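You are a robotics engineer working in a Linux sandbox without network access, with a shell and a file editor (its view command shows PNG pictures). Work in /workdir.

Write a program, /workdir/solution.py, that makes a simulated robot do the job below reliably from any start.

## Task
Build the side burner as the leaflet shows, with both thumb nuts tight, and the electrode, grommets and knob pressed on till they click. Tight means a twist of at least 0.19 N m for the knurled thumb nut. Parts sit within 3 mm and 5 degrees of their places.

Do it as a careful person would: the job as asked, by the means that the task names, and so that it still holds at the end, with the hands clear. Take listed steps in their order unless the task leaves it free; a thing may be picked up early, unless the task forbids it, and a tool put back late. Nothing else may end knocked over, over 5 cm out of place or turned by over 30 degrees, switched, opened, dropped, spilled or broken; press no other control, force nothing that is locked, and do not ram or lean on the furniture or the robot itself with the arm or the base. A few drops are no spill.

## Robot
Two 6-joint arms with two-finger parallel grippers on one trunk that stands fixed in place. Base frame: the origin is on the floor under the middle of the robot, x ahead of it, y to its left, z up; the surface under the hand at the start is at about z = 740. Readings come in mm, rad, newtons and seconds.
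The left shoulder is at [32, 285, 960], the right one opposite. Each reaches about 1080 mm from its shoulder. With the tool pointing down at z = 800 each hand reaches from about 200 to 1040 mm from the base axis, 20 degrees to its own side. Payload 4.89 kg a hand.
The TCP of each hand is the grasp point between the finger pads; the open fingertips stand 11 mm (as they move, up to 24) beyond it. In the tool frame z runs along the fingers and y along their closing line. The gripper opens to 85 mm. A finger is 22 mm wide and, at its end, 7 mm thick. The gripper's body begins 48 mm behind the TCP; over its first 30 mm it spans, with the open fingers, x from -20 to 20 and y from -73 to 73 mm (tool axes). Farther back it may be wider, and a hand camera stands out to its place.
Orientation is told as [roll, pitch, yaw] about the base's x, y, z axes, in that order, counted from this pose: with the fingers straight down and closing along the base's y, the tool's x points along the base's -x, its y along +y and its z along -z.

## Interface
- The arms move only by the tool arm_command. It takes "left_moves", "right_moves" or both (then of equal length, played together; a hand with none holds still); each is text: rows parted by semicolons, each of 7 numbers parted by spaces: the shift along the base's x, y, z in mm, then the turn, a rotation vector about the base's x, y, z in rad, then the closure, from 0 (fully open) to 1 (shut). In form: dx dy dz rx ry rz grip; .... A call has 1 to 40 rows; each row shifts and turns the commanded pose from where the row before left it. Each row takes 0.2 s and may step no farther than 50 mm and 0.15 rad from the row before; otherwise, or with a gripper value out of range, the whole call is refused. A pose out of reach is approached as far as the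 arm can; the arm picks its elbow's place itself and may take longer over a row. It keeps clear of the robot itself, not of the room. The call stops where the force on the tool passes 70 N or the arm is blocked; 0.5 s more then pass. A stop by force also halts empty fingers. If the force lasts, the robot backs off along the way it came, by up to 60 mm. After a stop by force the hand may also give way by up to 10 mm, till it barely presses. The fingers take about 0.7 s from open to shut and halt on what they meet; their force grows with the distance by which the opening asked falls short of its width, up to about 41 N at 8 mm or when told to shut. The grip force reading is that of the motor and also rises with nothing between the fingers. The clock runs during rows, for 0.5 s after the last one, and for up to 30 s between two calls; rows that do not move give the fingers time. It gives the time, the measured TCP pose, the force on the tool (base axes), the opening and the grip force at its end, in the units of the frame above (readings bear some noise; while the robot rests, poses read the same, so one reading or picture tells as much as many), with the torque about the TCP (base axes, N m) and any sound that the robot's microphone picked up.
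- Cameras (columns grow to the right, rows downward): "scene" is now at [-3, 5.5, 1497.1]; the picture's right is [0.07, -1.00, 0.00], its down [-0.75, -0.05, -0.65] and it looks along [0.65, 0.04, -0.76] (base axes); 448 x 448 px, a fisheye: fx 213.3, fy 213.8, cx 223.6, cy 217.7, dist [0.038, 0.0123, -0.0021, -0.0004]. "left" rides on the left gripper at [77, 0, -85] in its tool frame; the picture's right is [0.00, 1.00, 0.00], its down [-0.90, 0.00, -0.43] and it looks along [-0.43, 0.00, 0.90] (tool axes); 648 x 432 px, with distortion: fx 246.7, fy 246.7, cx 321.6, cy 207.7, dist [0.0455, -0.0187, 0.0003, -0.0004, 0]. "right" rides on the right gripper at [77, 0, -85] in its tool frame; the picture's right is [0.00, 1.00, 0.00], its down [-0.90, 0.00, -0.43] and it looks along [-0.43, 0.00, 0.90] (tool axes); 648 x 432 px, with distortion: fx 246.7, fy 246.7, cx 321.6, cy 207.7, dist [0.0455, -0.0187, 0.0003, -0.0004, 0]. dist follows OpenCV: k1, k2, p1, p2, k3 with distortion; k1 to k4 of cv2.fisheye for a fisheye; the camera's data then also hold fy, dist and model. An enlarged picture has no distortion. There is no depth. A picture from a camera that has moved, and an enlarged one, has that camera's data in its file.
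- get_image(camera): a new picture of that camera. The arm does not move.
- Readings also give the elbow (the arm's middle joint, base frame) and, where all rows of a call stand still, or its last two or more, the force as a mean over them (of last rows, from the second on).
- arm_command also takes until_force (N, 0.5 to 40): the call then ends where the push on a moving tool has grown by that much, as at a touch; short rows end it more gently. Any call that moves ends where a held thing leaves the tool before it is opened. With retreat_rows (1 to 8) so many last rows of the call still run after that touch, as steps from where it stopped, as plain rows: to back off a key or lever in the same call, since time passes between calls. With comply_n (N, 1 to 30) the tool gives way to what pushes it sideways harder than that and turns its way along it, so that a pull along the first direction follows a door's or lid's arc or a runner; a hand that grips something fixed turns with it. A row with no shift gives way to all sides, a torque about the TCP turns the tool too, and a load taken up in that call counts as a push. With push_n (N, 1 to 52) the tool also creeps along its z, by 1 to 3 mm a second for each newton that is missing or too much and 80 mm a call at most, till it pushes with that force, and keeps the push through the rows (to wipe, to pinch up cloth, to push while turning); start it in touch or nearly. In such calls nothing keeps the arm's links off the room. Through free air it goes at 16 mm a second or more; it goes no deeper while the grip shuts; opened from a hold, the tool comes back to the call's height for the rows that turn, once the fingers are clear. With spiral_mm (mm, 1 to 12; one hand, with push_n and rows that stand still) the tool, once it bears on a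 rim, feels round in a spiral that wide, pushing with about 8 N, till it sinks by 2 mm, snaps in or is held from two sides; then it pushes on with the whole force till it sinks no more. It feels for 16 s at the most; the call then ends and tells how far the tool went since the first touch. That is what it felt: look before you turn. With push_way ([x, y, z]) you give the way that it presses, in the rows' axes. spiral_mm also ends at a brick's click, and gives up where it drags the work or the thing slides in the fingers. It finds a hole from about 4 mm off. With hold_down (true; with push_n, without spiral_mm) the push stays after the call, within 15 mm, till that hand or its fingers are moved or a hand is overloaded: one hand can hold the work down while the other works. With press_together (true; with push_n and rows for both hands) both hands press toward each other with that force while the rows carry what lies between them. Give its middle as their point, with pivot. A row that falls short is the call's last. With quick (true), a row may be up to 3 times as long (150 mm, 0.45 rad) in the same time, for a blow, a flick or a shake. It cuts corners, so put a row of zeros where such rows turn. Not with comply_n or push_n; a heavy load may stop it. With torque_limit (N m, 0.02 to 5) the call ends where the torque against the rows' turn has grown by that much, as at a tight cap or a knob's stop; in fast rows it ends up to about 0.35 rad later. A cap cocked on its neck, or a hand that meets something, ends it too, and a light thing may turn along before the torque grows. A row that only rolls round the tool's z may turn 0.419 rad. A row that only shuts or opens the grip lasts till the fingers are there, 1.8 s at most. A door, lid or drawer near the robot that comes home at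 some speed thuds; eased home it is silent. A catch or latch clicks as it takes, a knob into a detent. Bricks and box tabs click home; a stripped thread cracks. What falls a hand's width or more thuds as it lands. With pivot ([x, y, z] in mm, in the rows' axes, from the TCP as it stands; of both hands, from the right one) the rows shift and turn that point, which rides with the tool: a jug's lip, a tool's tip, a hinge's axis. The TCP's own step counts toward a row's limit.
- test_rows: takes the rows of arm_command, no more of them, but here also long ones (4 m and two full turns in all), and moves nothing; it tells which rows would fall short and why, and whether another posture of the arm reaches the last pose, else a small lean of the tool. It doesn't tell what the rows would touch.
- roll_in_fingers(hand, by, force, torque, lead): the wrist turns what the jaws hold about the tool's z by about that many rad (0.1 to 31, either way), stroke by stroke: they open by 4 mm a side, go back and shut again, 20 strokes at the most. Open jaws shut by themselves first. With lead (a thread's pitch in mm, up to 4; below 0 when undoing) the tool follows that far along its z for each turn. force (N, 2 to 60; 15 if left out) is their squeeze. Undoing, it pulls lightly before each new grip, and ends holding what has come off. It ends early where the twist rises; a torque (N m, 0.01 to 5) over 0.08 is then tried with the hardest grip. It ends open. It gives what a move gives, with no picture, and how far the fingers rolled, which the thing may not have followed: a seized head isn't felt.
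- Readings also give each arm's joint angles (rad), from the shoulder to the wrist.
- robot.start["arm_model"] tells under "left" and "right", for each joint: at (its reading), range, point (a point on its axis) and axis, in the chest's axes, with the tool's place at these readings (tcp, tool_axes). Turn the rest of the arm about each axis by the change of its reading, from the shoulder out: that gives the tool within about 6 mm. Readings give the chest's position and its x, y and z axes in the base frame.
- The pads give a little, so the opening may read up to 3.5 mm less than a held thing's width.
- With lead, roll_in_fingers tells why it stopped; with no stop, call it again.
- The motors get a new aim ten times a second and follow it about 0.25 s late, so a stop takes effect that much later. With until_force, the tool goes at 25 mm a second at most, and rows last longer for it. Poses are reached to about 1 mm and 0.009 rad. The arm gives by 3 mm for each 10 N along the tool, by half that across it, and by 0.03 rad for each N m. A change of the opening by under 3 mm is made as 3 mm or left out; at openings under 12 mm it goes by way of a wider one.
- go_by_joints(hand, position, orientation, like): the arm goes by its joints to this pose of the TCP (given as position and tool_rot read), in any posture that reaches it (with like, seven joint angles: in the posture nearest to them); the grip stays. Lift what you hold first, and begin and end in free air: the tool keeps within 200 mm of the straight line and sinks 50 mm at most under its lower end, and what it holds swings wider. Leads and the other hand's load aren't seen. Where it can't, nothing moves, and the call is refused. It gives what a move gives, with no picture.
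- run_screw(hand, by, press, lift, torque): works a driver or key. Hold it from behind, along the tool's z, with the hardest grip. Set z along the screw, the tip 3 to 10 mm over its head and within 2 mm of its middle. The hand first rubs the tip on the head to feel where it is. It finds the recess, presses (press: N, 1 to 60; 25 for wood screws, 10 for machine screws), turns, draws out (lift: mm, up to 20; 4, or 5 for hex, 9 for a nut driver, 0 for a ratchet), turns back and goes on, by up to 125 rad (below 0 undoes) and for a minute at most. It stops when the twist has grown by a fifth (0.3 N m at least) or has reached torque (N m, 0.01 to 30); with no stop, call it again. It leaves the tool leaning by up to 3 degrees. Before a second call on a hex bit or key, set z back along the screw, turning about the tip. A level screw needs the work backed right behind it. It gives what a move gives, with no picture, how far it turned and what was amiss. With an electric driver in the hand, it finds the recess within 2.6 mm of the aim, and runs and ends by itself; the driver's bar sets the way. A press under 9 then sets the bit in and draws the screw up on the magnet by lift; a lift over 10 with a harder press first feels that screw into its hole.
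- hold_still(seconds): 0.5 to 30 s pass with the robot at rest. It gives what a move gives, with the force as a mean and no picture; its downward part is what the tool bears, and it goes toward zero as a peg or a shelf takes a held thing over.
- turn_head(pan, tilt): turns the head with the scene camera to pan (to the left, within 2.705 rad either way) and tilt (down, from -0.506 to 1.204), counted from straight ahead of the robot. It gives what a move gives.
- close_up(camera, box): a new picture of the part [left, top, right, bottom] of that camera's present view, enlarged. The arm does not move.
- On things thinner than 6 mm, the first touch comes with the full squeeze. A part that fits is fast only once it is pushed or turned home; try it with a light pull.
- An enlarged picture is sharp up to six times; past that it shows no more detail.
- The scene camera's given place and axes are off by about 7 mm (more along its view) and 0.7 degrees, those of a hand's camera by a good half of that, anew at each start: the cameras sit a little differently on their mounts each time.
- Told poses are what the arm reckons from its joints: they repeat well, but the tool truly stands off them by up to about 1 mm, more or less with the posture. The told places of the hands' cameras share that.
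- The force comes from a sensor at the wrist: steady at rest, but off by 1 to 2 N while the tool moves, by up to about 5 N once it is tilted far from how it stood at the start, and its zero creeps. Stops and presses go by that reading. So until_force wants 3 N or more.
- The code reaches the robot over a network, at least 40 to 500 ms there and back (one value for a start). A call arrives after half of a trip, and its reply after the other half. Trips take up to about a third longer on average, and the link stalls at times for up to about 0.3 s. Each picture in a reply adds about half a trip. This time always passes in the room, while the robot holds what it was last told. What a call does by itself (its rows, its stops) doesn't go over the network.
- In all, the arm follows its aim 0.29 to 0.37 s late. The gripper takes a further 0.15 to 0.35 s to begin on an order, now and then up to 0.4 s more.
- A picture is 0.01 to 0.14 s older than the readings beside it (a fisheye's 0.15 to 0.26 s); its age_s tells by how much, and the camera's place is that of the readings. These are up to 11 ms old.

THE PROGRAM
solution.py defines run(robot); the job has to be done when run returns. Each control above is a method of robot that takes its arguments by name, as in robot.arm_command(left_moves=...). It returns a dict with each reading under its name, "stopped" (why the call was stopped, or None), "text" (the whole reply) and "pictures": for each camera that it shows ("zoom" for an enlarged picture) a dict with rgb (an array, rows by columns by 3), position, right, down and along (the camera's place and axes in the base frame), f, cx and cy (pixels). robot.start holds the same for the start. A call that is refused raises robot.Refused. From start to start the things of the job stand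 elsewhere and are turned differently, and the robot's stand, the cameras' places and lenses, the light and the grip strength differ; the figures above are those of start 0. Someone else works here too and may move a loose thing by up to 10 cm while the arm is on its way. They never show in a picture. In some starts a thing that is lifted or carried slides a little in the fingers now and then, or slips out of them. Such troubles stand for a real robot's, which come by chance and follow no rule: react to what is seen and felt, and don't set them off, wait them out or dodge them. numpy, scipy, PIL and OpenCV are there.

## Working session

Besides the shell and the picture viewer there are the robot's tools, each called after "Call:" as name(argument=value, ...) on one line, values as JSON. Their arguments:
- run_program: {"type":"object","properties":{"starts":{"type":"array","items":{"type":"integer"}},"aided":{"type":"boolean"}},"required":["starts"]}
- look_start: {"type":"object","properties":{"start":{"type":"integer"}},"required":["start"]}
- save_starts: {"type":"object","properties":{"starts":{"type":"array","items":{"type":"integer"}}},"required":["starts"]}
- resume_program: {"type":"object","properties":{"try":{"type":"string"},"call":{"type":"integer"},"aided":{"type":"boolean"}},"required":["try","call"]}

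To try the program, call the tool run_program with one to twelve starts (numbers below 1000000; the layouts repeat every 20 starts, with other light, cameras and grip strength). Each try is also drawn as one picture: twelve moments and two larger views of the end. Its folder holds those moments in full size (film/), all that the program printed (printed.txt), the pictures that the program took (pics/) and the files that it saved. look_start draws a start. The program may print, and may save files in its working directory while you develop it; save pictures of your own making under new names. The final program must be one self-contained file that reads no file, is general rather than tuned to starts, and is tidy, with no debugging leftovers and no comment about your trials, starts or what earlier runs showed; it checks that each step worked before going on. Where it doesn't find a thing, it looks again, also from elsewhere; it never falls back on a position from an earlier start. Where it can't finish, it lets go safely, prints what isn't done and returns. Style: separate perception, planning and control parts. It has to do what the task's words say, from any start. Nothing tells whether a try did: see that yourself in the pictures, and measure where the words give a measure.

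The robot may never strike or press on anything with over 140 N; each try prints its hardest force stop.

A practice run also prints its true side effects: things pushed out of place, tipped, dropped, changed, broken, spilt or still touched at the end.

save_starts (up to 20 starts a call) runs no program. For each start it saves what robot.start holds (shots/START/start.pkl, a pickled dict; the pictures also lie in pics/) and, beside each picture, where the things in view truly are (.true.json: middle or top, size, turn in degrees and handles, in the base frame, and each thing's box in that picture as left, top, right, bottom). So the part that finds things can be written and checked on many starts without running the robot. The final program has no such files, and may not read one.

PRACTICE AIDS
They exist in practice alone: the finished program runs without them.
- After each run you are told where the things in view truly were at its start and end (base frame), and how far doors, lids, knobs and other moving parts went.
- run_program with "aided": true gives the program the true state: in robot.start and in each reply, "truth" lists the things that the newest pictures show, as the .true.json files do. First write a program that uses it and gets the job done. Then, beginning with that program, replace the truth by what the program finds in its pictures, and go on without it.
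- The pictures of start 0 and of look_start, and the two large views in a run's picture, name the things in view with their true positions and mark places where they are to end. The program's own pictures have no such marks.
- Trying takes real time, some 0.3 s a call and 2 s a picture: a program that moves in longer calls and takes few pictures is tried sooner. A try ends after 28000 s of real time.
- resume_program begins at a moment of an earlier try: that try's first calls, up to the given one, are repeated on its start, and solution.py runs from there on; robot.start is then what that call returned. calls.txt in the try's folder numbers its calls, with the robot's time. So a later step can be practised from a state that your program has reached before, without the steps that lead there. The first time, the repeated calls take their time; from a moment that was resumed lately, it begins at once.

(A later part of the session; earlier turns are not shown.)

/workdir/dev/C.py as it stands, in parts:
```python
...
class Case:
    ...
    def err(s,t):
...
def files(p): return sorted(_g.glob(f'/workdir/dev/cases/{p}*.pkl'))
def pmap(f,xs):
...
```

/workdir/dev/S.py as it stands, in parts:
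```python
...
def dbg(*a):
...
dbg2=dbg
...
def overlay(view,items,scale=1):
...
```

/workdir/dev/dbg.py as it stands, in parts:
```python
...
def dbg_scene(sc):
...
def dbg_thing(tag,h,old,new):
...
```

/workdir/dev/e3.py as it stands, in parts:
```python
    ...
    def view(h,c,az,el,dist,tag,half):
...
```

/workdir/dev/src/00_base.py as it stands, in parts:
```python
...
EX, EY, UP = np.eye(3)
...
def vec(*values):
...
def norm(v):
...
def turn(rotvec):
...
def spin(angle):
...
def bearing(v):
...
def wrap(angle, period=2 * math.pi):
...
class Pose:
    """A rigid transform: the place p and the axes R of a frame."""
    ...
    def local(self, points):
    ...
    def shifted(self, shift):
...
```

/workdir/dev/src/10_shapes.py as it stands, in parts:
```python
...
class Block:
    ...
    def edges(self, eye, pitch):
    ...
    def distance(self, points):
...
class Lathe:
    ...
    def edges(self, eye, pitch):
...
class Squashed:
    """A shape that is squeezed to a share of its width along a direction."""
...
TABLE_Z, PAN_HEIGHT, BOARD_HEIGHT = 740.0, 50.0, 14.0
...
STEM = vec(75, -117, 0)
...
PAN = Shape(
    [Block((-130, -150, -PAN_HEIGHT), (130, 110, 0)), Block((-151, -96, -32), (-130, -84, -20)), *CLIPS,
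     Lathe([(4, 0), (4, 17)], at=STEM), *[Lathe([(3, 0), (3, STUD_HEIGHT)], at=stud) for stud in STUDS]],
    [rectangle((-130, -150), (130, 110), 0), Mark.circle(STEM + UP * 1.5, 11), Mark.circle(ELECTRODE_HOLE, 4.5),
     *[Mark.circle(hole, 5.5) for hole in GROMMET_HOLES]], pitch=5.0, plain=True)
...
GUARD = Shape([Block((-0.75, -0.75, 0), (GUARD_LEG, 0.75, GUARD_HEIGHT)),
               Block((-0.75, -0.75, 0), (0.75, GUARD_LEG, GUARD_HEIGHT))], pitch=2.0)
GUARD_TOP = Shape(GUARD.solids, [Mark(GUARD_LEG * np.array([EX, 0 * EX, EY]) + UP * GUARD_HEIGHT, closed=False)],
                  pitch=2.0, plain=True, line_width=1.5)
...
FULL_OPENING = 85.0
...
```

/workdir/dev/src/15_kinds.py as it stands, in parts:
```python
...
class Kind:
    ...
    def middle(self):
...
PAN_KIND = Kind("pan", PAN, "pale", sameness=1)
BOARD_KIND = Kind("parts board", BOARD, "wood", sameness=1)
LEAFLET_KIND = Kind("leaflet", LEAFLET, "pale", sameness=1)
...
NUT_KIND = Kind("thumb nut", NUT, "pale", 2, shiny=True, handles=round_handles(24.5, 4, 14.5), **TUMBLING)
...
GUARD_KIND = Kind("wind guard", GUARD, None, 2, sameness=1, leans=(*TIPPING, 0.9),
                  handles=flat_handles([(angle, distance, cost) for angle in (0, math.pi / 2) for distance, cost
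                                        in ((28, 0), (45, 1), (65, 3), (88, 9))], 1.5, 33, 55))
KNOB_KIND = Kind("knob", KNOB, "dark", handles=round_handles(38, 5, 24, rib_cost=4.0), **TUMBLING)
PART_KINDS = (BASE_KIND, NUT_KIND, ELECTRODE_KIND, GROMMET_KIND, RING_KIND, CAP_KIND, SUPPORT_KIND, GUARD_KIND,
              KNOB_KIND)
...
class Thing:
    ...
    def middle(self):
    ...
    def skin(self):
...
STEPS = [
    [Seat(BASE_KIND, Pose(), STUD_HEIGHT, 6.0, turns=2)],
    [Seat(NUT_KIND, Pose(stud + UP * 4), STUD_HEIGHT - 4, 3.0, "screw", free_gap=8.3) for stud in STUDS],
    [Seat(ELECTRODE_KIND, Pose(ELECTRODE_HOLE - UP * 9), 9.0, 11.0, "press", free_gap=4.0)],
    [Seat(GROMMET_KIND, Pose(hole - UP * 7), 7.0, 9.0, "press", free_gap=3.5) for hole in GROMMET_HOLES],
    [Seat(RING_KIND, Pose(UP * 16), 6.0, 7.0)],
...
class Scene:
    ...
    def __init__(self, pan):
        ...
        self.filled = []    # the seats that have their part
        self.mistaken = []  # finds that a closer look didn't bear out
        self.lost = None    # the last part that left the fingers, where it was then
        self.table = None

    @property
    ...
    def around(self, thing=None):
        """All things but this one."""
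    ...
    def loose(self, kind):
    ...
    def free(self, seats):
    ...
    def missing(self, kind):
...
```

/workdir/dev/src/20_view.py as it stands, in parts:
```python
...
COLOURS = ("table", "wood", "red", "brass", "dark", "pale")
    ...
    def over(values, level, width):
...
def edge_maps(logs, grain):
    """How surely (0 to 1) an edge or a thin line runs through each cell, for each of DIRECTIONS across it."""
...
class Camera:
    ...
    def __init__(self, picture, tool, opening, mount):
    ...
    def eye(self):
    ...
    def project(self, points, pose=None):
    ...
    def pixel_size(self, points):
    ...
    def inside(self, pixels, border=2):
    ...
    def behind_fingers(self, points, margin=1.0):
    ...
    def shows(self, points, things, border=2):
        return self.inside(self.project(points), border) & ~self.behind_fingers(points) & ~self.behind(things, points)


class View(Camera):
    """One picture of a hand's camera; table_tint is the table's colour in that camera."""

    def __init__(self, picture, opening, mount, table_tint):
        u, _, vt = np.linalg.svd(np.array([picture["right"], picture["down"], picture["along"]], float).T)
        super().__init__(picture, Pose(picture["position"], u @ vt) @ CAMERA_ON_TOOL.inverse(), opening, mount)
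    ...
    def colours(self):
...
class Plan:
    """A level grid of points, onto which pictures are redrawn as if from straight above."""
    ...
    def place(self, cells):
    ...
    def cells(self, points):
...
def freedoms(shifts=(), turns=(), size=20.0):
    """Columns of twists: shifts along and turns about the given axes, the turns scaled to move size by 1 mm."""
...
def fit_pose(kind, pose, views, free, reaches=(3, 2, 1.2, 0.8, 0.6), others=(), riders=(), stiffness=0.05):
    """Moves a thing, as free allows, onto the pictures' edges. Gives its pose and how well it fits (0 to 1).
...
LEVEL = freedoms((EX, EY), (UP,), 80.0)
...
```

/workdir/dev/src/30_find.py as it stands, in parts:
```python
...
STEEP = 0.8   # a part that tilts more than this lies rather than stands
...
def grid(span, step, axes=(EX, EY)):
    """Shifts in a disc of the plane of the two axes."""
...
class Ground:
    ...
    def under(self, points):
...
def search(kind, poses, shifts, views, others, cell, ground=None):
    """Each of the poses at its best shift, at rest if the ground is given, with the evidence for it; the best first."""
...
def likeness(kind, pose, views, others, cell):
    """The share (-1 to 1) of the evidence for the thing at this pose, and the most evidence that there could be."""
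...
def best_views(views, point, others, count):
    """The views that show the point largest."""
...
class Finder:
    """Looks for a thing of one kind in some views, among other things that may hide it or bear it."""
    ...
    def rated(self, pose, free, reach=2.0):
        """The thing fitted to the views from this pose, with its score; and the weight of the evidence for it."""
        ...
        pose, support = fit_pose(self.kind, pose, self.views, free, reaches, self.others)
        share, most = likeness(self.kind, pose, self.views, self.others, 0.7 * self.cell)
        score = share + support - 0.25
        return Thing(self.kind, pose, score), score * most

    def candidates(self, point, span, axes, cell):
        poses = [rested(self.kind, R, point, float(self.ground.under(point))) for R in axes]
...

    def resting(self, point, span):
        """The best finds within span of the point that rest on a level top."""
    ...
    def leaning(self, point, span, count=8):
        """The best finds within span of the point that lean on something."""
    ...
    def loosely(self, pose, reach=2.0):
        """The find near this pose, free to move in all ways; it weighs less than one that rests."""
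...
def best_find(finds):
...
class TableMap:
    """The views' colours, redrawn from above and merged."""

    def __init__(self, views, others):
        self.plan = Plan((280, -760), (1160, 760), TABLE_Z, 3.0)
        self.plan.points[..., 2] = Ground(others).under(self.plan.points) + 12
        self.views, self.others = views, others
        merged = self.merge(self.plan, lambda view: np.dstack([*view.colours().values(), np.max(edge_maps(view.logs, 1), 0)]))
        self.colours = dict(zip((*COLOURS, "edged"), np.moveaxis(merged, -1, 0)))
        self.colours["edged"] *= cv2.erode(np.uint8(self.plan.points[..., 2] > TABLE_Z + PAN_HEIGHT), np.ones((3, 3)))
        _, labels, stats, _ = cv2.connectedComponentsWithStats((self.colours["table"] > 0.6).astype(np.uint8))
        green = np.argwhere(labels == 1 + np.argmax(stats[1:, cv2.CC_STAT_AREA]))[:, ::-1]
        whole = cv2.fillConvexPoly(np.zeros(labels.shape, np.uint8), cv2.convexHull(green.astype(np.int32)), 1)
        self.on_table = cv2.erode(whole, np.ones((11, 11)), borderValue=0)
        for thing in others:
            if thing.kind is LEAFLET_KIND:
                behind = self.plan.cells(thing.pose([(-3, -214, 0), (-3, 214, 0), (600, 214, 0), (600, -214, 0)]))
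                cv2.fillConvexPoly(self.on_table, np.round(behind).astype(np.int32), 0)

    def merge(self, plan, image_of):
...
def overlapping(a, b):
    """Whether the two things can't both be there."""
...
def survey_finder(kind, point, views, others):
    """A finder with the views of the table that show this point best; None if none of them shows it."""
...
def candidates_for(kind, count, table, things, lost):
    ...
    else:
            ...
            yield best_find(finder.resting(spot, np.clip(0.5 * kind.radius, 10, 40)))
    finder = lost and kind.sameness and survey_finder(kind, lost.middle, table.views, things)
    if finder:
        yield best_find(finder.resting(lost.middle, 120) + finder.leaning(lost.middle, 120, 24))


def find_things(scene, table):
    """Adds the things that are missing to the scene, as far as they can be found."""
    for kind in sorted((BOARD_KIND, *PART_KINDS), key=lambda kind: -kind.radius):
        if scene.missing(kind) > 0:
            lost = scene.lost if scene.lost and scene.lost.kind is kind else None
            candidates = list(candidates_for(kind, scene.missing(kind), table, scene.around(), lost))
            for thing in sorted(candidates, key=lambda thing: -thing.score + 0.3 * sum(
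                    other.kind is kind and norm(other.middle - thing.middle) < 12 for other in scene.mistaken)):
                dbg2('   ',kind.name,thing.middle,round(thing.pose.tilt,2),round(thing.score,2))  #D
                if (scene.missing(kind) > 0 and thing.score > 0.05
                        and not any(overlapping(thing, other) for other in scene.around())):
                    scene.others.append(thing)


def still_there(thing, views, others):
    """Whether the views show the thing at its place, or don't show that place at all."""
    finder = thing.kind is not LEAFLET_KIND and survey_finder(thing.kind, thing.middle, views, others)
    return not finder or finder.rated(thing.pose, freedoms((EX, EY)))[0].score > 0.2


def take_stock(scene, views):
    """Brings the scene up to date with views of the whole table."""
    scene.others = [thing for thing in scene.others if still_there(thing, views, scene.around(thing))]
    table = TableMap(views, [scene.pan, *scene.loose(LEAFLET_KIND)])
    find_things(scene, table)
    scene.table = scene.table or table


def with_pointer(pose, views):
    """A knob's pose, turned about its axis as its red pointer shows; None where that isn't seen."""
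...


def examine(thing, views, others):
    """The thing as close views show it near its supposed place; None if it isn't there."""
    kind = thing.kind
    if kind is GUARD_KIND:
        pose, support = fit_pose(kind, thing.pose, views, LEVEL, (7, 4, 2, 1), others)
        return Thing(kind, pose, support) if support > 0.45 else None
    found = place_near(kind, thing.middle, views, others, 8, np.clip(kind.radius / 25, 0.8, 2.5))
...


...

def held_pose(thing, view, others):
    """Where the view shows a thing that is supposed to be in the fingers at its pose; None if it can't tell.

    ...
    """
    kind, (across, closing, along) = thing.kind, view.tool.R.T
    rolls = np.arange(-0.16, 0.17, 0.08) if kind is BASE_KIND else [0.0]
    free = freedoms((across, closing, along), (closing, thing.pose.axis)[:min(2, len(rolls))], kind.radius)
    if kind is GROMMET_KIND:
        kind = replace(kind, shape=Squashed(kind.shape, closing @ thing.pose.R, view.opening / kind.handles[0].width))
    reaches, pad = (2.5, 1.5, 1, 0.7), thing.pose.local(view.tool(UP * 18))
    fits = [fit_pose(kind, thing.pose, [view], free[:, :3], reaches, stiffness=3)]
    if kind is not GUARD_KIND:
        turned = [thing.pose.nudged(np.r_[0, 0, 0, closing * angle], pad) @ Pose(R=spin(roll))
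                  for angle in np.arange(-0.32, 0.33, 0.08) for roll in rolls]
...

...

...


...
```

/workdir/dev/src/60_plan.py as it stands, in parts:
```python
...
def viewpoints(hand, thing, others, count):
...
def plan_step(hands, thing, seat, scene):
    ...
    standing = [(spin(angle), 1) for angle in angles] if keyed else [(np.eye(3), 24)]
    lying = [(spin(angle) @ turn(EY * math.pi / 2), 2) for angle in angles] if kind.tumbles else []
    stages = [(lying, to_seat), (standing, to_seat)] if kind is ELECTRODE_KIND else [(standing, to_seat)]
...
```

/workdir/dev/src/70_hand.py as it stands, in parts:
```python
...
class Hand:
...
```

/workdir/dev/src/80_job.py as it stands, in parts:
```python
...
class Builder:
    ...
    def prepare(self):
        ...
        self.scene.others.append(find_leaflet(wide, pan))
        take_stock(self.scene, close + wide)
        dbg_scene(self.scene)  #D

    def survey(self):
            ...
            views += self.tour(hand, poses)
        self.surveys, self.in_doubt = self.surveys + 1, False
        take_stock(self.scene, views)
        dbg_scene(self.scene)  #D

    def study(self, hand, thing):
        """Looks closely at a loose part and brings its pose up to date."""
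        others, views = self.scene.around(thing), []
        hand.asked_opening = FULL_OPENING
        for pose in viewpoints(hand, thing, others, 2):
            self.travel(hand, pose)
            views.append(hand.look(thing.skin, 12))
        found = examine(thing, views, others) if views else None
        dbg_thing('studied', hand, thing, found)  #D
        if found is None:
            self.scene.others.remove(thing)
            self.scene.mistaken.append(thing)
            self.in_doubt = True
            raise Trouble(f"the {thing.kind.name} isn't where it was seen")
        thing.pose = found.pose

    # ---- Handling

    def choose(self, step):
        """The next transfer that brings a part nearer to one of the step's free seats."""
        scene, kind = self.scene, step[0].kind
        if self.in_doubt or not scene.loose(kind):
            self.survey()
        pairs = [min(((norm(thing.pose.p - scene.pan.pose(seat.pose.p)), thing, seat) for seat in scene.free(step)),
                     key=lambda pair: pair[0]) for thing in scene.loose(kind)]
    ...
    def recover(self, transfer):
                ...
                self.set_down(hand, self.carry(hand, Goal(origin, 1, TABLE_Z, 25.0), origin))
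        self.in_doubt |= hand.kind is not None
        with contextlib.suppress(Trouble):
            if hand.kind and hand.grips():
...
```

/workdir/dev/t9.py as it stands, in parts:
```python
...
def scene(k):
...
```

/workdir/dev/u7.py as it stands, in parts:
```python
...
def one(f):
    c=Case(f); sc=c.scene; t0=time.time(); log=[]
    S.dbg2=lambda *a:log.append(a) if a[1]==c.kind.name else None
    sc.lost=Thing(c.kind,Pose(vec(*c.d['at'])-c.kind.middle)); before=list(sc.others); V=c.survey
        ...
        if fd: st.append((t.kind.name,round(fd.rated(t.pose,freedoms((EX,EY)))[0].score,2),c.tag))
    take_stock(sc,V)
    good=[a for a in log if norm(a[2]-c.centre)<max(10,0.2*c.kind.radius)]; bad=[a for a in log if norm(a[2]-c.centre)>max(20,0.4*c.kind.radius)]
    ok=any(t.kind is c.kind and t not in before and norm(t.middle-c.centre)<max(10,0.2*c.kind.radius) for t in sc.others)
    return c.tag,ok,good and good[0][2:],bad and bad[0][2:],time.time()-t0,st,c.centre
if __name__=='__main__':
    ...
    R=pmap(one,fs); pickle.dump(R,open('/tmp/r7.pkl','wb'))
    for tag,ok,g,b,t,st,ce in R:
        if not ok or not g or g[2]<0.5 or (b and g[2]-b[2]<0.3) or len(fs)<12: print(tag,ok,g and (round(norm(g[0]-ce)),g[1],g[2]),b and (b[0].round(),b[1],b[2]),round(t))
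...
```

```bash
cd /workdir/dev; python - <<'EOF'
import re
p='src/30_find.py'; s=open(p).read()
def rep(a,b):
    global s
    assert s.count(a)==1,(s.count(a),a); s=s.replace(a,b)
rep('''        share, most = likeness(self.kind, pose, self.views, self.others, 0.7 * self.cell)
        score = share + support - 0.25
''','''        share, most = likeness(self.kind, pose, self.views, self.others, 0.7 * self.cell)
        seen = np.mean([view.share_shown(Thing(self.kind, pose), self.others) for view in self.views])
        score = (share + support) * min(1.0, seen / 0.7) - 0.25
''')
rep('''        merged = self.merge(self.plan, lambda view: np.dstack([*view.colours().values(), np.max(edge_maps(view.logs, 1), 0)]))
        self.colours = dict(zip((*COLOURS, "edged"), np.moveaxis(merged, -1, 0)))
        self.colours["edged"] *= cv2.erode(np.uint8(self.plan.points[..., 2] > TABLE_Z + PAN_HEIGHT), np.ones((3, 3)))
''','''        merged = self.merge(
            self.plan, lambda view: np.dstack([*view.colours().values(), np.max(edge_maps(view.logs, 1), 0)]))
        self.colours = dict(zip((*COLOURS, "edged"), np.moveaxis(merged, -1, 0)))
        self.colours["edged"] *= PAN.solids[0].distance(pan.pose.local(self.plan.points - UP * 16)) < -3
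''')
rep('''    def __init__(self, views, others):
        self.plan = Plan((280, -760), (1160, 760), TABLE_Z, 3.0)
''','''    def __init__(self, views, pan, leaflet):
        others = [pan, leaflet]
        self.plan = Plan((280, -760), (1160, 760), TABLE_Z, 3.0)
''')
rep('''        for thing in others:
            if thing.kind is LEAFLET_KIND:
                behind = self.plan.cells(thing.pose([(-3, -214, 0), (-3, 214, 0), (600, 214, 0), (600, -214, 0)]))
                cv2.fillConvexPoly(self.on_table, np.round(behind).astype(np.int32), 0)
''','''        behind = self.plan.cells(leaflet.pose([(-3, -214, 0), (-3, 214, 0), (600, 214, 0), (600, -214, 0)]))
        cv2.fillConvexPoly(self.on_table, np.round(behind).astype(np.int32), 0)
''')
rep('''def take_stock(scene, views):
    """Brings the scene up to date with views of the whole table."""
    scene.others = [thing for thing in scene.others if still_there(thing, views, scene.around(thing))]
    table = TableMap(views, [scene.pan, *scene.loose(LEAFLET_KIND)])
''','''def follow_pan(scene, views):
    """Brings the pan's pose up to date if it has been shifted."""
    def fitted(pose, reaches):
        return fit_pose(PAN_KIND, pose, views, LEVEL, reaches, scene.loose(LEAFLET_KIND), scene.filled)

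    known = scene.pan.pose
    views = best_views(views, known.p + UP * 60, [], 4)
    if views:
        turned = [known @ Pose(R=spin(angle)) for angle in np.arange(-0.48, 0.49, 0.04)]
        rough = search(PAN_KIND, turned, grid(120, 4), views, [], 4)[0][1]
        pose, support = max(fitted(known, (3, 1.5, 1)), fitted(rough, (6, 3, 1.5, 1)), key=lambda fit: fit[1])
        dbg2('    pan', pose.p - known.p, pose.yaw - known.yaw, support, rough.p - known.p)  #D
        if support > 0.2 and norm(pose(STEM) - known(STEM)) + norm(pose.p - known.p) > 3:
            scene.pan.pose = pose


def take_stock(scene, views):
    """Brings the scene up to date with views of the whole table."""
    follow_pan(scene, views)
    scene.others = [thing for thing in scene.others if still_there(thing, views, scene.around(thing))]
    table = TableMap(views, scene.pan, *scene.loose(LEAFLET_KIND))
''')
i=s.index('def examine('); j=s.index('def held_pose(')
s=s[:i]+'''def traced(kind):
    """The kind with the shape by which its pose is measured most finely."""
    return replace(kind, shape=GUARD_TOP) if kind is GUARD_KIND else kind


def examine(thing, views, scene):
    """The thing as close views show it near its supposed place; None if it isn't there."""
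    kind, others = thing.kind, scene.around(thing)
    finder = Finder(kind, views, others, np.clip(kind.radius / 25, 0.8, 2.5))
    span = 45 if kind is GUARD_KIND else max(10, 0.25 * kind.radius)
    finds = finder.resting(thing.middle, span)
    finds += [finder.loosely(pose) for pose in (thing.pose, best_find(finds).pose)]
    finds += finder.leaning(thing.middle, span)
    for seat in scene.free(seat for step in STEPS for seat in step if seat.kind is kind and seat.fixing != "rest"):
        home = scene.pan.pose @ seat.pose
        if norm(home(kind.middle) - thing.middle) < 2 * span:
            finds += [finder.rated(home.shifted(UP * gap), freedoms(np.eye(3))) for gap in np.arange(0, seat.depth, 2)]
    found = best_find(finds)
    dbg2('    examined', [(round(t.pose.tilt,2),round(t.score,2),round(w)) for t,w in sorted(finds,key=lambda f:-f[1])[:5]])  #D
    if found.score < 0.3:
        return None
    if not kind.sameness:
        axes = spin(bearing(found.pose.axis)) @ turn(EY * found.pose.tilt)
        found.pose = Pose(found.middle - axes @ kind.middle, axes)
    if kind is GUARD_KIND and found.pose.tilt < 0.03:
        found.pose, _ = fit_pose(traced(kind), found.pose, views, LEVEL, (2, 1), others)
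    if kind is KNOB_KIND and found.pose.tilt < STEEP:
        found.pose = with_pointer(found.pose, views)
    return found if found.pose else None


def confirm(thing, view, others):
    """The level shift that brings the thing to where the view shows it; None if it isn't near its place."""
    kind = traced(thing.kind) if thing.pose.tilt < 0.2 else thing.kind
    pose, support = fit_pose(kind, thing.pose, [view], freedoms((EX, EY)), (2.5, 1.5, 0.8), others, stiffness=1.0)
    seen = support - 0.3 if kind.shape.line_width else likeness(kind, pose, [view], others, 0.8)[0]
    dbg('    confirm',(pose.p-thing.pose.p).round(2),round(support,2),round(seen,2))  #D
    return pose.p - thing.pose.p if seen > 0 else None


'''+s[j:]
rep('''    kind, (across, closing, along) = thing.kind, view.tool.R.T
''','''    kind, (across, closing, along) = traced(thing.kind), view.tool.R.T
''')
rep('''        kind = replace(kind, shape=Squashed(kind.shape, closing @ thing.pose.R, view.opening / kind.handles[0].width))
''','''        share = min(1.0, view.opening / kind.handles[0].width)
        kind = replace(kind, shape=Squashed(kind.shape, closing @ thing.pose.R, share))
''')
rep('''    if kind is not GUARD_KIND:
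        turned = [''','''    if thing.kind is not GUARD_KIND:
        turned = [''')
rep('''    kind = thing.kind
    pose, support = fit_pose(kind, thing.pose, [view], freedoms((EX, EY)), (1.5, 1, 0.7), others, stiffness=1.0)
    dbg('    sits', pose.p - thing.pose.p, support, likeness(kind, pose, [view], others, 0.8)[1])  #D
''','''    kind = traced(thing.kind)
    pose, support = fit_pose(kind, thing.pose, [view], freedoms((EX, EY)), (1.5, 1, 0.7), others, stiffness=1.0)
    dbg('    sits', pose.p - thing.pose.p, support, view.share_shown(thing, others))  #D
''')
open(p,'w').write(s)

p='src/20_view.py'; s=open(p).read()
rep('''        return self.inside(self.project(points), border) & ~self.behind_fingers(points) & ~self.behind(things, points)
''','''        return self.inside(self.project(points), border) & ~self.behind_fingers(points) & ~self.behind(things, points)

    def share_shown(self, thing, others):
        """How much (0 to 1) of the thing's edges, as seen from here, is in the picture and not hidden."""
        shape = thing.kind.shape
        points, _ = shape.edges(thing.pose.local(self.eye), max(shape.pitch, thing.kind.radius / 9))
        return float(self.shows(thing.pose(points), others).sum() / max(len(points), 1))
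''')
open(p,'w').write(s)

p='src/80_job.py'; s=open(p).read()
rep("found = examine(thing, views, others) if views else None","found = examine(thing, views, self.scene) if views else None")
rep('''        self.in_doubt |= hand.kind is not None
''','''        if hand.kind:
            self.in_doubt, self.scene.lost = True, hand.held
''')
open(p,'w').write(s)
p='src/60_plan.py'; s=open(p).read()
rep("if kind.tumbles else []","if not kind.sameness else []")
open(p,'w').write(s)
EOF
cat > u9.py <<'EOF'
from C import *
import S
def one(f):
    c=Case(f); sc=c.scene; t0=time.time(); log=[]
    S.dbg2=lambda *a:log.append(a)
    sc.others=[t for t in sc.others if t in c.others]
    if 'built' in f: sc.filled=[s for s in sc.filled if not(s.kind is c.kind and norm(sc.pan.pose(s.pose.p)-c.centre)<30)]
    rng=np.random.default_rng(abs(hash(c.name))%1000 if 0 else len(f))
    th=Thing(c.kind,c.pose.shifted(rng.normal(0,2,3)) if c.pose and c.kind.sameness else Pose(c.centre+rng.normal(0,2,3)-c.kind.middle))
    sc.others.append(th)
    if not c.close: return None
    r=examine(th,c.close[:2],sc)
    return c.tag,c.kind.name,r and (*c.err(r),r.score),r and c.pose and (norm(r.middle-c.pose(c.kind.middle)),norm(r.pose.axis-c.pose.axis),abs(wrap(r.pose.yaw-c.pose.yaw,2*math.pi/c.kind.sameness)) if c.kind.sameness else 0),time.time()-t0,log[-1][1]
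if __name__=='__main__':
    a=sys.argv[1:]; fs=files(a[0])[::int(a[1])]
    if a[2:]: fs=[f for f in fs if any(x in f for x in a[2:])]
    R=[r for r in pmap(one,fs) if r]; pickle.dump(R,open('/tmp/r9.pkl','wb'))
    for tag,k,e,d,t,l in R:
        if not e or e[0]>3.5 or e[1]>5 or e[2]<0.5 or (d and (d[0]>0.9 or d[1]>0.04 or d[2]>0.02)): print(tag,e and np.round(e,2),d and np.round(d,2),l[:3])
    for k in sorted({r[1] for r in R}):
        q=[r for r in R if r[1]==k and r[2]]; print(f'{k:12}',len(q),'score',np.percentile([r[2][2] for r in q],[0,10,50]).round(2),'t',np.mean([r[4] for r in q]).round(1))
EOF
time python u9.py studied 4
```

```text
019-113_432 knob z761 T29 [1.77 3.42 0.68] [0.27 0.18 0.  ] [(0.45, 0.68, 1593), (0.51, 0.42, 961), (3.0, 0.6, 750)]
021-111_497 nut z801 T0 None None [(0.0, np.float64(-0.25), 0), (1.57, np.float64(-0.25), 0), (1.57, np.float64(-0.25), 0)]
022-200_173 nut z747 T180 [1.27 0.   1.18] [0.85 2.   0.  ] [(3.14, 1.18, 1642), (3.13, 1.22, 1469), (0.0, 0.68, 1116)]
022-202_858 cap z747 T180 [1.48 0.   1.29] [0.78 2.   0.  ] [(3.14, 1.29, 2637), (3.13, 1.35, 2397), (0.02, 0.86, 1596)]
022-206_866 cap z747 T180 [0.89 0.   1.33] [0.77 2.   0.  ] [(3.14, 1.33, 2734), (3.14, 1.34, 2390), (0.02, 0.9, 1687)]
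022-207_1075 guar z767 T0 [0.66 0.   1.04] [7.79 0.01 0.  ] [(0.0, 1.04, 1076), (0.01, 1.09, 977), (0.02, 1.08, 961)]
022-207_1179 guar z767 T0 [1.99 0.   1.04] [12.46  0.01  0.  ] [(0.0, 1.04, 808), (0.01, 1.11, 750), (0.01, 1.11, 750)]
022-207_1388 guar z767 T0 [1.45 0.   1.03] [9.33 0.01 0.  ] [(0.0, 1.03, 1022), (0.01, 1.11, 970), (0.01, 1.11, 967)]
022-210_1261 guar z817 T0 None None [(0.92, np.float64(-0.38), -46), (0.66, np.float64(-0.38), -53), (0.95, np.float64(-0.38), -53)]
022-210_68 base z751 T0 None None [(1.7, -0.25, -319), (1.61, -0.31, -397), (0.13, np.float64(-0.49), -446)]
022-212_1343 guar z767 T0 [1.74 0.12 1.17] [1.95 0.   0.  ] [(0.0, 1.17, 789), (0.0, 1.17, 788), (0.0, 0.99, 773)]
022-214_224 nut z797 T180 [0.85 0.   0.7 ] [23.51  2.    0.  ] [(3.14, np.float64(0.7), 343), (3.13, np.float64(0.67), 283), (0.3, np.float64(0.38), 152)]
burner base  7 score [1.04 1.05 1.08] t 8.4
burner cap   8 score [0.98 1.07 1.2 ] t 2.2
electrode    8 score [1.14 1.16 1.22] t 2.7
flame ring   5 score [0.83 0.86 0.91] t 2.6
grommet      29 score [1.08 1.2  1.31] t 3.2
knob         4 score [0.68 0.72 0.83] t 3.6
pan support  8 score [0.91 0.94 0.99] t 6.9
thumb nut    39 score [0.63 0.78 1.07] t 4.2
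wind guard   10 score [0.74 0.76 0.99] t 10.1
real	4m45.133s
user	8m31.602s
sys	0m45.318s
```

```bash
cd /workdir/dev; python - <<'EOF'
from C import *
c=Case('studied_021-111_497'); print(c.centre,c.pose.p,[(t.kind.name,t.middle.round()) for t in c.scene.built],[ (t.kind.name,t.middle.round()) for t in c.scene.others if t.kind is NUT_KIND],len(c.close),[v.project(c.centre) for v in c.close])
EOF
time python u9.py drop 1; time python u7.py
```

```text
[711.  90. 801.] [ 977.593 -185.779  752.1  ] [('burner base', array([708.,  29., 801.]))] [] 2 [array([ 3162.38 , -1119.656]), array([ 2732.12, -1518.54])]
burner base  3 score [0.89 0.92 1.05] t 9.2
burner cap   7 score [1.   1.08 1.23] t 2.3
electrode    7 score [0.53 0.61 1.2 ] t 2.7
flame ring   6 score [0.86 0.9  0.98] t 2.7
grommet      24 score [1.07 1.2  1.31] t 3.2
knob         5 score [0.74 0.75 0.83] t 3.4
pan support  7 score [0.88 0.93 1.02] t 7.0
thumb nut    12 score [0.82 0.88 1.12] t 4.1
wind guard   8 score [0.84 0.86 0.94] t 10.3
Still running in the background as job /tmp/bash_jobs.1000/8823f90b161a (pid 12312).
real	3m1.128s
user	5m30.062s
sys	0m21.771s
```

```bash
cd /tmp/bash_jobs.1000/8823f90b161a; tail -n +11 stdout; tail -20 stderr
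```

```text
"""

The above exception was the direct cause of the following exception:

Traceback (most recent call last):
  File "/workdir/dev/u7.py", line 17, in <module>
    R=pmap(one,fs); pickle.dump(R,open('/tmp/r7.pkl','wb'))
  File "/workdir/dev/C.py", line 22, in pmap
    with mp.Pool(2) as p: return p.map(f,xs,1)
                                 ~~~~~^^^^^^^^
ValueError: The truth value of an array with more than one element is ambiguous. Use a.any() or a.all()

real	13m48.101s
user	24m59.236s
sys	2m7.151s
```

```bash
cd /workdir/dev; sed -i 's/S.dbg2=lambda \*a:log.append(a) if a\[1\]==c.kind.name else None/pl=[]; S.dbg2=lambda *a:pl.append(a) if "pan" in a[0] else log.append(a) if a[1]==c.kind.name else None/; s/time.time()-t0,st,c.centre$/time.time()-t0,st,c.centre,pl/; s/for tag,ok,g,b,t,st,ce in R:/for tag,ok,g,b,t,st,ce,pl in R:\n        if not pl or norm(pl[0][1])>1.5 or pl[0][3]<0.3 or norm(pl[0][4])>8: print("PAN",tag,pl and pl[0][1:])/' u7.py; time python u7.py 200_1330 212_ 2>&1 | tail -30
```

```text
PAN 022-200_1330 guar z792 T25 (array([ 0.794, -0.357,  0.   ]), -0.0029509176358712974, 0.3849520485556475, array([72.,  0.,  0.]))
022-200_1330 guar z792 T25 False [] (array([655.,  88., 801.]), 0.31, 1.06) 81
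PAN 022-212_1239 supp z822 T0 (array([ 1.846, -0.241,  0.   ]), -0.003349727843867223, 0.33823518701445215, array([0., 0., 0.]))
022-212_1239 supp z822 T0 True (8, 0.0, 0.38) (array([890., -86., 817.]), 0.0, np.float64(-0.33)) 108
022-212_124 nut z797 T180 False (1, 3.14, 0.34) (array([1076.,  304.,  752.]), 1.57, np.float64(0.34)) 35
022-212_390 elec z796 T90 False (0, 1.57, 0.22) (array([1088.,  309.,  746.]), 1.57, np.float64(0.43)) 39
022-212_552 grom z749 T90 True (1, 1.57, 1.01) [] 26
022-212_701 grom z799 T0 True (1, 0.0, 0.85) [] 33
022-212_961 ring z749 T0 True (2, 0.0, 1.1) (array([672., 480., 749.]), 0.0, -0.62) 31
ok 4 7 time 50.48117344720023 108.21743655204773
burner cap 5 [0.88, 0.96, 0.99, 1.0, 1.0] 0.99
electrode 2 [np.float64(-0.44), 0.7] 0.12999999999999998
flame ring 4 [1.06, 1.1, 1.11, 1.11] 1.105
grommet 14 [-0.63, 0.86, 0.9, 0.92, 0.98, 1.02] 1.075
knob 7 [0.74, 0.81, 0.84, 0.84, 0.84, 0.84] 0.84
pan support 5 [np.float64(0.83), np.float64(0.85), np.float64(0.86), np.float64(0.86), 1.02] 0.86
parts board 7 [1.32, 1.32, 1.34, 1.35, 1.36, 1.37] 1.35
thumb nut 1 [0.9] 0.9
wind guard 13 [0.19, 0.31, 0.32, 0.41, 0.44, 0.62] 0.67
real	2m58.548s
user	5m32.255s
sys	0m16.881s
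```

```bash
cd /workdir/dev; cat > u8.py <<'EOF'
from C import *
import S
def one(n):
    c=Case(n); sc=c.scene; sc.lost=Thing(c.kind,Pose(vec(*c.d['at'])-c.kind.middle)); V=c.survey
    sc.others=[t for t in sc.others if still_there(t,V,sc.around(t))]
    table=TableMap(V,sc.pan,*sc.loose(LEAFLET_KIND)); cs=sorted(candidates_for(c.kind,sc.missing(c.kind),table,sc.around(),sc.lost),key=lambda t:-t.score)
    t=[x for x in cs if norm(x.middle-c.centre)>20][0]; ims=[]
    print(c.tag,c.centre,'lost',sc.lost.middle,'false',t.middle,round(t.pose.tilt,2),round(t.score,2),'leaflet',sc.loose(LEAFLET_KIND)[0].pose.p)
    for v in best_views(V,t.middle,[],3):
        r=int(max(50,1.6*c.kind.radius/float(v.pixel_size(t.middle)))); s=max(1,round(160/r)); im=cv2.copyMakeBorder(overlay(v,[(c.kind.shape,t.pose)],s),600*s,600*s,600*s,600*s,0); u,w=(np.clip(v.project(t.middle),-100,700)*s+600*s).astype(int)
        ims.append(cv2.resize(im[w-r*s:w+r*s,u-r*s:u+r*s],(330,330),interpolation=cv2.INTER_AREA))
    return np.hstack(ims+[np.zeros((330,330,3),np.uint8)]*(3-len(ims)))
if __name__=='__main__':
    R=pmap(one,['drop_022-'+a for a in sys.argv[1:]])
    cv2.imwrite('/workdir/pics/m.png',np.vstack(R))
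EOF
time python u8.py 200_1330 212_390
```

```text
022-212_390 elec z796 T90 [624. -10. 796.] lost [634.4  -7.5 849.4] false [1087.565  309.262  745.977] 1.57 0.43 leaflet [904.842  58.449 740.   ]
022-200_1330 guar z792 T25 [763. -62. 792.] lost [687.1   2.9 896. ] false [654.819  87.983 800.851] 0.31 1.06 leaflet [901.503  85.456 740.   ]
real	0m37.834s
user	0m49.982s
sys	0m1.546s
```

View /workdir/pics/m.png

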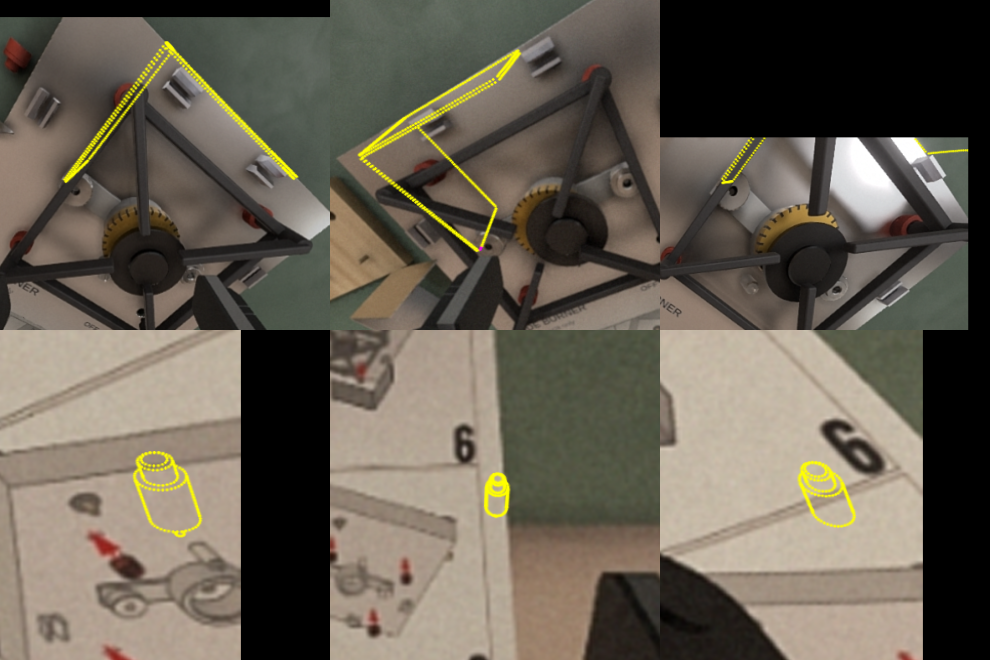

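```bash
cd /workdir/dev; cat > ed.py <<'EOF'
class Ed:
    def __init__(s,p): s.p='/workdir/dev/'+p; s.s=open(s.p).read()
    def rep(s,a,b):
        assert s.s.count(a)==1,(s.s.count(a),a); s.s=s.s.replace(a,b); return s
    def between(s,a,b,new):
        assert s.s.count(a)==1,(s.s.count(a),a); i=s.s.index(a); j=s.s.index(b,i) if b else len(s.s); s.s=s.s[:i]+new+s.s[j:]; return s
    def __enter__(s): return s
    def __exit__(s,t,*a):
        if t is None: open(s.p,'w').write(s.s)
EOF
python - <<'EOF'
from ed import Ed
with Ed('src/30_find.py') as e:
    e.between('''        share, most = likeness(self.kind, pose''','''    def candidates(''','''        share, most = likeness(self.kind, pose, self.views, self.others, 0.7 * self.cell)
        thing = Thing(self.kind, pose)
        seen = np.mean([view.share_shown(thing, self.others) for view in self.views])
        sunk = (self.ground.under(thing.skin) - thing.skin[:, 2]).max()
        thing.score = float((share + support) * min(1.0, seen / 0.7) - 0.25 - 0.1 * max(0.0, sunk - 10))
        return thing, thing.score * most

''')
    e.rep('''leaflet.pose([(-3, -214, 0), (-3, 214, 0), (600, 214, 0), (600, -214, 0)])''','''leaflet.pose([(-3, -214, 0), (-3, 214, 0), (600, 360, 0), (600, -360, 0)])''')
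    e.between('''    finder = lost and kind.sameness and''','''def still_there''','''    finder = lost and kind.sameness and survey_finder(kind, lost.middle, table.views, things)
    if finder:
        yield from (thing for thing, _ in finder.resting(lost.middle, 120) + finder.leaning(lost.middle, 120, 24))


def find_things(scene, table, mistaken=()):
    """Adds the things that are missing to the scene, as far as they can be found, and gives them.

    Finds like the mistaken ones are passed over.
    """
    known = len(scene.others)
    for kind in sorted((BOARD_KIND, *PART_KINDS), key=lambda kind: -kind.radius):
        if scene.missing(kind) > 0:
            lost = scene.lost if scene.lost and scene.lost.kind is kind else None
            candidates = list(candidates_for(kind, scene.missing(kind), table, scene.around(), lost))
            for thing in candidates:
                thing.score += 0.2 * bool(lost and norm((thing.middle - lost.middle)[:2]) < 150)
            for thing in sorted(candidates, key=lambda thing: -thing.score):
                dbg2('   ',kind.name,thing.middle,round(thing.pose.tilt,2),round(thing.score,2))  #D
                if (scene.missing(kind) > 0 and thing.score > 0.1
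                        and not any(overlapping(thing, other) for other in (*scene.around(), *mistaken))):
                    scene.others.append(thing)
    return scene.others[known:]


''')
    e.between('''def take_stock(''','''def with_pointer''','''def take_stock(scene, views):
    """Drops from the scene what these views of the whole table don't bear out. Gives their map."""
    follow_pan(scene, views)
    scene.others = [thing for thing in scene.others if still_there(thing, views, scene.around(thing))]
    return TableMap(views, scene.pan, *scene.loose(LEAFLET_KIND))


''')
with Ed('src/15_kinds.py') as e:
    e.rep('''        self.mistaken = []  # finds that a closer look didn't bear out
''','')
    e.rep('''        self.table = None
''','''        self.table = None   # the map of the table as it was at first
''')
with Ed('src/80_job.py') as e:
    e.rep('''        take_stock(self.scene, close + wide)
''','''        self.scene.table = take_stock(self.scene, close + wide)
        find_things(self.scene, self.scene.table)
''')
    e.between('''        self.surveys, self.in_doubt = self.surveys + 1, False''','''    # ---- Handling''','''        self.surveys, self.in_doubt = self.surveys + 1, False
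        table, mistaken = take_stock(self.scene, views), []
        for _ in range(4):
            wrong = [thing for thing in find_things(self.scene, table, mistaken) if not self.study(thing)]
            mistaken += wrong
            if not wrong:
                break
        dbg_scene(self.scene)  #D

    def hand_near(self, thing):
        return min(self.hands, key=lambda hand: norm(thing.middle - hand.arm.hub) + 100 * hand.parked)

    def study(self, thing, hand=None):
        """Looks closely at a loose part and brings its pose up to date. Tells whether it is there."""
        hand, views = hand or self.hand_near(thing), []
        hand.asked_opening = FULL_OPENING
        for pose in viewpoints(hand, thing, self.scene.around(thing), 2):
            self.travel(hand, pose)
            views.append(hand.look(thing.skin, 14))
        found = examine(thing, views, self.scene) if views else None
        dbg_thing('studied', hand, thing, found)  #D
        if found:
            thing.pose = found.pose
        else:
            self.scene.others.remove(thing)
        return bool(found)

''')
with Ed('u7.py') as e:
    e.rep("    take_stock(sc,V)\n","    find_things(sc,take_stock(sc,V))\n")
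EOF
time python u7.py 200_1330 212_390 212_124 2>&1 | head -5
```

```text
PAN 022-200_1330 guar z792 T25 (array([ 0.794, -0.357,  0.   ]), -0.0029509176358712974, 0.3849520485556475, array([72.,  0.,  0.]))
022-200_1330 guar z792 T25 False [] (array([687., -75., 778.]), 1.13, 1.06) 74
022-212_124 nut z797 T180 True (1, 3.14, 0.54) (array([773., -86., 802.]), 1.57, 0.2) 37
022-212_390 elec z796 T90 True (0, 1.57, 0.42) (array([1075., -284.,  746.]), 1.57, 0.29) 37
ok 2 3 time 49.3665292263031 73.56748414039612
real	1m15.019s
user	2m20.589s
sys	0m5.975s
```

```bash
cd /workdir/dev; python u8.py 200_1330; python - <<'EOF'
from C import *
c=Case('drop_022-200_1330'); sc=c.scene; V=c.survey
sc.others=[t for t in sc.others if still_there(t,V,sc.around(t))]
th=Thing(c.kind,Pose(c.centre-c.kind.middle)); sc.others.append(th); r=examine(th,c.close,sc); sc.others.remove(th); print(r.middle,r.score)
fd=survey_finder(c.kind,vec(*c.d['at']),V,sc.around()); print(fd.cell,[v.eye.round() for v in fd.views],[round(v.share_shown(r,fd.others),2) for v in fd.views]); t,w=fd.loosely(r.pose); print(t.middle,t.score,w)
L=fd.leaning(vec(*c.d['at']),120,24)
for t,w in sorted(L,key=lambda x:-x[0].score)[:6]: print(t.middle,round(t.pose.tilt,2),round(t.score,2),round(w),[round(v.share_shown(t,fd.others),2) for v in fd.views])
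im=[cv2.resize(overlay(v,[(GUARD,r.pose)],1),(495,330)) for v in fd.views]
cv2.imwrite('/workdir/pics/m.png',np.vstack([cv2.imread('/workdir/pics/m.png'),np.hstack(im[:2]),np.hstack(im[2:])]))
EOF
```

```text
022-200_1330 guar z792 T25 [763. -62. 792.] lost [687.1   2.9 896. ] false [686.752 -75.098 778.172] 1.13 0.86 leaflet [901.503  85.456 740.   ]
[763.042 -60.696 791.473] 0.9937567456553498
3.0809819863154018 [array([656.,  26., 986.])] [1.0]
[764.725 -62.85  791.848] 1.0011768333232736 336.47518027389134
[686.752 -75.098 778.172] 1.13 0.86 216 [0.71]
[649.865  26.595 786.859] 0.38 0.44 77 [0.48]
[693.562  84.947 838.003] 0.25 0.42 107 [0.82]
[740.881 -17.223 851.386] 0.51 0.4 82 [0.77]
[680.318  59.097 882.501] 0.41 0.23 56 [0.8]
[747.159 -16.06  830.9  ] 0.82 0.06 11 [0.59]Traceback (most recent call last):
  File "<stdin>", line 9, in <module>
    return _nx.concatenate(arrs, 1, dtype=dtype, casting=casting)
           ~~~~~~~~~~~~~~~^^^^^^^^^^^^^^^^^^^^^^^^^^^^^^^^^^^^^^^
ValueError: need at least one array to concatenate
```

View /workdir/pics/m.png

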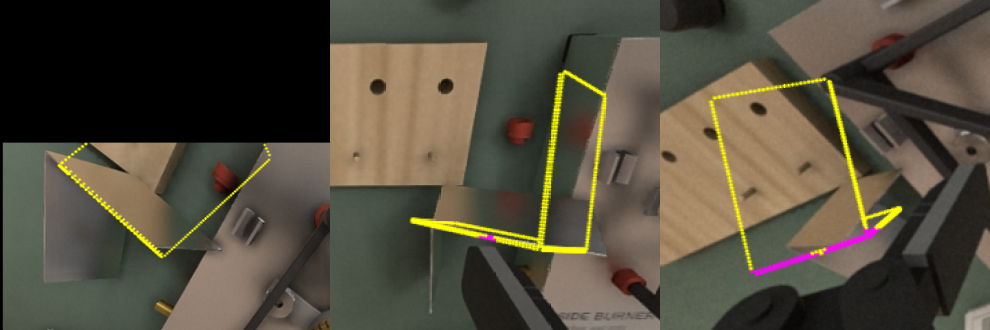

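```bash
cd /workdir/dev; python - <<'EOF'
from ed import Ed
with Ed('src/30_find.py') as e:
    e.between('''    finder = lost and kind.sameness and''','''def find_things''','''    views = lost and kind.sameness and best_views(table.views, vec(*lost.middle[:2], TABLE_Z + PAN_HEIGHT), [], 6)
    if views:
        finder = Finder(kind, views, things, kind.radius / 25)
        yield from (thing for thing, _ in finder.resting(lost.middle, 120) + finder.leaning(lost.middle, 120, 24))


''')
EOF
(time python u7.py > /tmp/u7.out 2>&1) 2>&1 | grep real; cat /tmp/u7.out
```

```text
Still running in the background as job /tmp/bash_jobs.1000/d18dbdef0a68 (pid 13194).
```

```bash
cd /workdir/dev; cat t11.py; cat mkcases.py | head -50
```

```text
from t9 import *
class R_: pass
def hands(k):
    r=R_(); r.start=pickle.load(open(f'/workdir/shots/{k}/start.pkl','rb')); return [Hand(r,s) for s in('left','right')]
def one(k):
    H=hands(k); sc=scene(k); V,W,T,pan=prep(k)
    S_=Scene(sc[0].pose); S_.others=sc[1:]; S_.table=TableMap(W,sc[:2]); out=f'L{k}'; t00=time.time()
    for step in STEPS:
        for seat in step:
            th=min(S_.loose(seat.kind),key=lambda t:norm(t.middle-pan(seat.pose.p)))
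            if th.kind.tumbles:
                axes=spin(bearing(th.pose.axis))@turn(EY*th.pose.tilt); th.pose=Pose(th.middle-axes@th.kind.middle,axes)
            o=''
            for i in range(4):
                t0=time.time(); tr=plan_step(H,th,seat,S_)
                if tr is None: o+=' NONE'; break
                g=th.pose@tr.hold; p=tr.target@tr.hold
                rt=Room(S_.around(th)).route(tr.hand.arm,g.shifted(UP*30),p.shifted(UP*tr.goal.rise),hand_blocks(tr.width)+load_blocks(th.kind,tr.hold))
                if tr.cost>7.5 or not tr.goal.seat or rt is None or i: o+=f" {tr.hand.side[0]}{tr.cost:.0f}({lean_of(g.R):.1f},{lean_of(p.R):.1f}){'' if rt else 'NOROUTE'}"+('' if tr.goal.seat else f'->{tr.target.p[:2].round()}T{tr.target.tilt:.1f}')+(f' {time.time()-t0:.0f}s' if time.time()-t0>4 else '')
                if tr.goal.seat: break
                th.pose=tr.target
            if o: out+=' |'+th.kind.name.split()[-1][:4]+o
            S_.others.remove(th); S_.filled.append(seat)
    return out+f'  total {time.time()-t00:.0f}s'
if __name__=='__main__':
    import multiprocessing as mp
    with mp.Pool(2) as p:
        for r in p.imap(one,[int(a) for a in sys.argv[1:]] or range(20)): print(r,flush=True)
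from S import *
import sys,ast,os
def allviews(d):
    f=open(d+'/views.pkl','rb'); out=[]
    while True:
        try: out.append(pickle.load(f))
        except EOFError: return out
for d in sorted(sum([_g.glob(f'/workdir/runs/{a}*') for a in sys.argv[1:]],[])):
    name=d.split('/')[-1].replace('_start','-'); V=allviews(d); L=open(d+'/dbg.txt').read().split('\n'); cp=None; prevc=0
    for i,l in enumerate(L):
        m=re.match(r'c(\d+) v(\d+) t\d+ (.*)',l)
        if not m: continue
        c,v,rest=int(m[1]),int(m[2]),m[3]
        if rest=='checkpoint': cp=pickle.load(open(f'{d}/state_{c}.pkl','rb')); cp.pop('start'); sc_line=None
        if rest.startswith('INJECT'): at=[float(x) for x in re.findall(r'-?[\d.]+',rest.split(' at ')[1])]
        def truth_near(kn,p,vs):
            c=[t for x in vs for t in (x[6] or []) if t['name'].endswith(kn.split()[-1])]
            return min(c,key=lambda t:norm(vec(*p)-t['centre'])) if c else None
        def panok():
            t=[t for x in V[max(0,v-20):v] for t in (x[6] or []) if t['name'].endswith(' pan')]
            return not t or norm(Pose(*cp['pan'])(vec(-10.5,-20,-17))-t[-1]['centre'])<5
        m=re.match(r'LOST (.*) survey (\d+) (\d+) (\d+) truth \((\S+) (\S+) (\S+)\) (\S+) (\S+)',rest)
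        if m and panok():
            a,b,e=int(m[2]),int(m[3]),int(m[4]); t=dict(centre=[float(m[k]) for k in (5,6,7)],tilt=float(m[8]),yaw=float(m[9]))
            pickle.dump(dict(kind=m[1],survey=[x[:6] for x in V[a:b]],close=[x[:6] for x in V[b:e]],state=cp,truth=t,at=at),open(f'cases/drop_{name}_{c}.pkl','wb'))
        m=re.match(r'\s*@ (studied|built) (\S+) (.*)',rest)
        if m and cp and panok():
            kn=m[2].replace('_',' '); x=[float(a) for a in m[3].split()]; pose=Pose(x[:3],turn(x[3:])); vs=V[v-(2 if m[1]=='studied' else 1):v]
            t=truth_near(kn,pose(_KINDS[kn].middle),vs)
            if t: pickle.dump(dict(kind=kn,close=[x[:6] for x in vs],state=cp,truth={k:t[k] for k in('centre','tilt','yaw')},pose=(pose.p,pose.R)),open(f'cases/{m[1]}_{name}_{c}.pkl','wb'))
```

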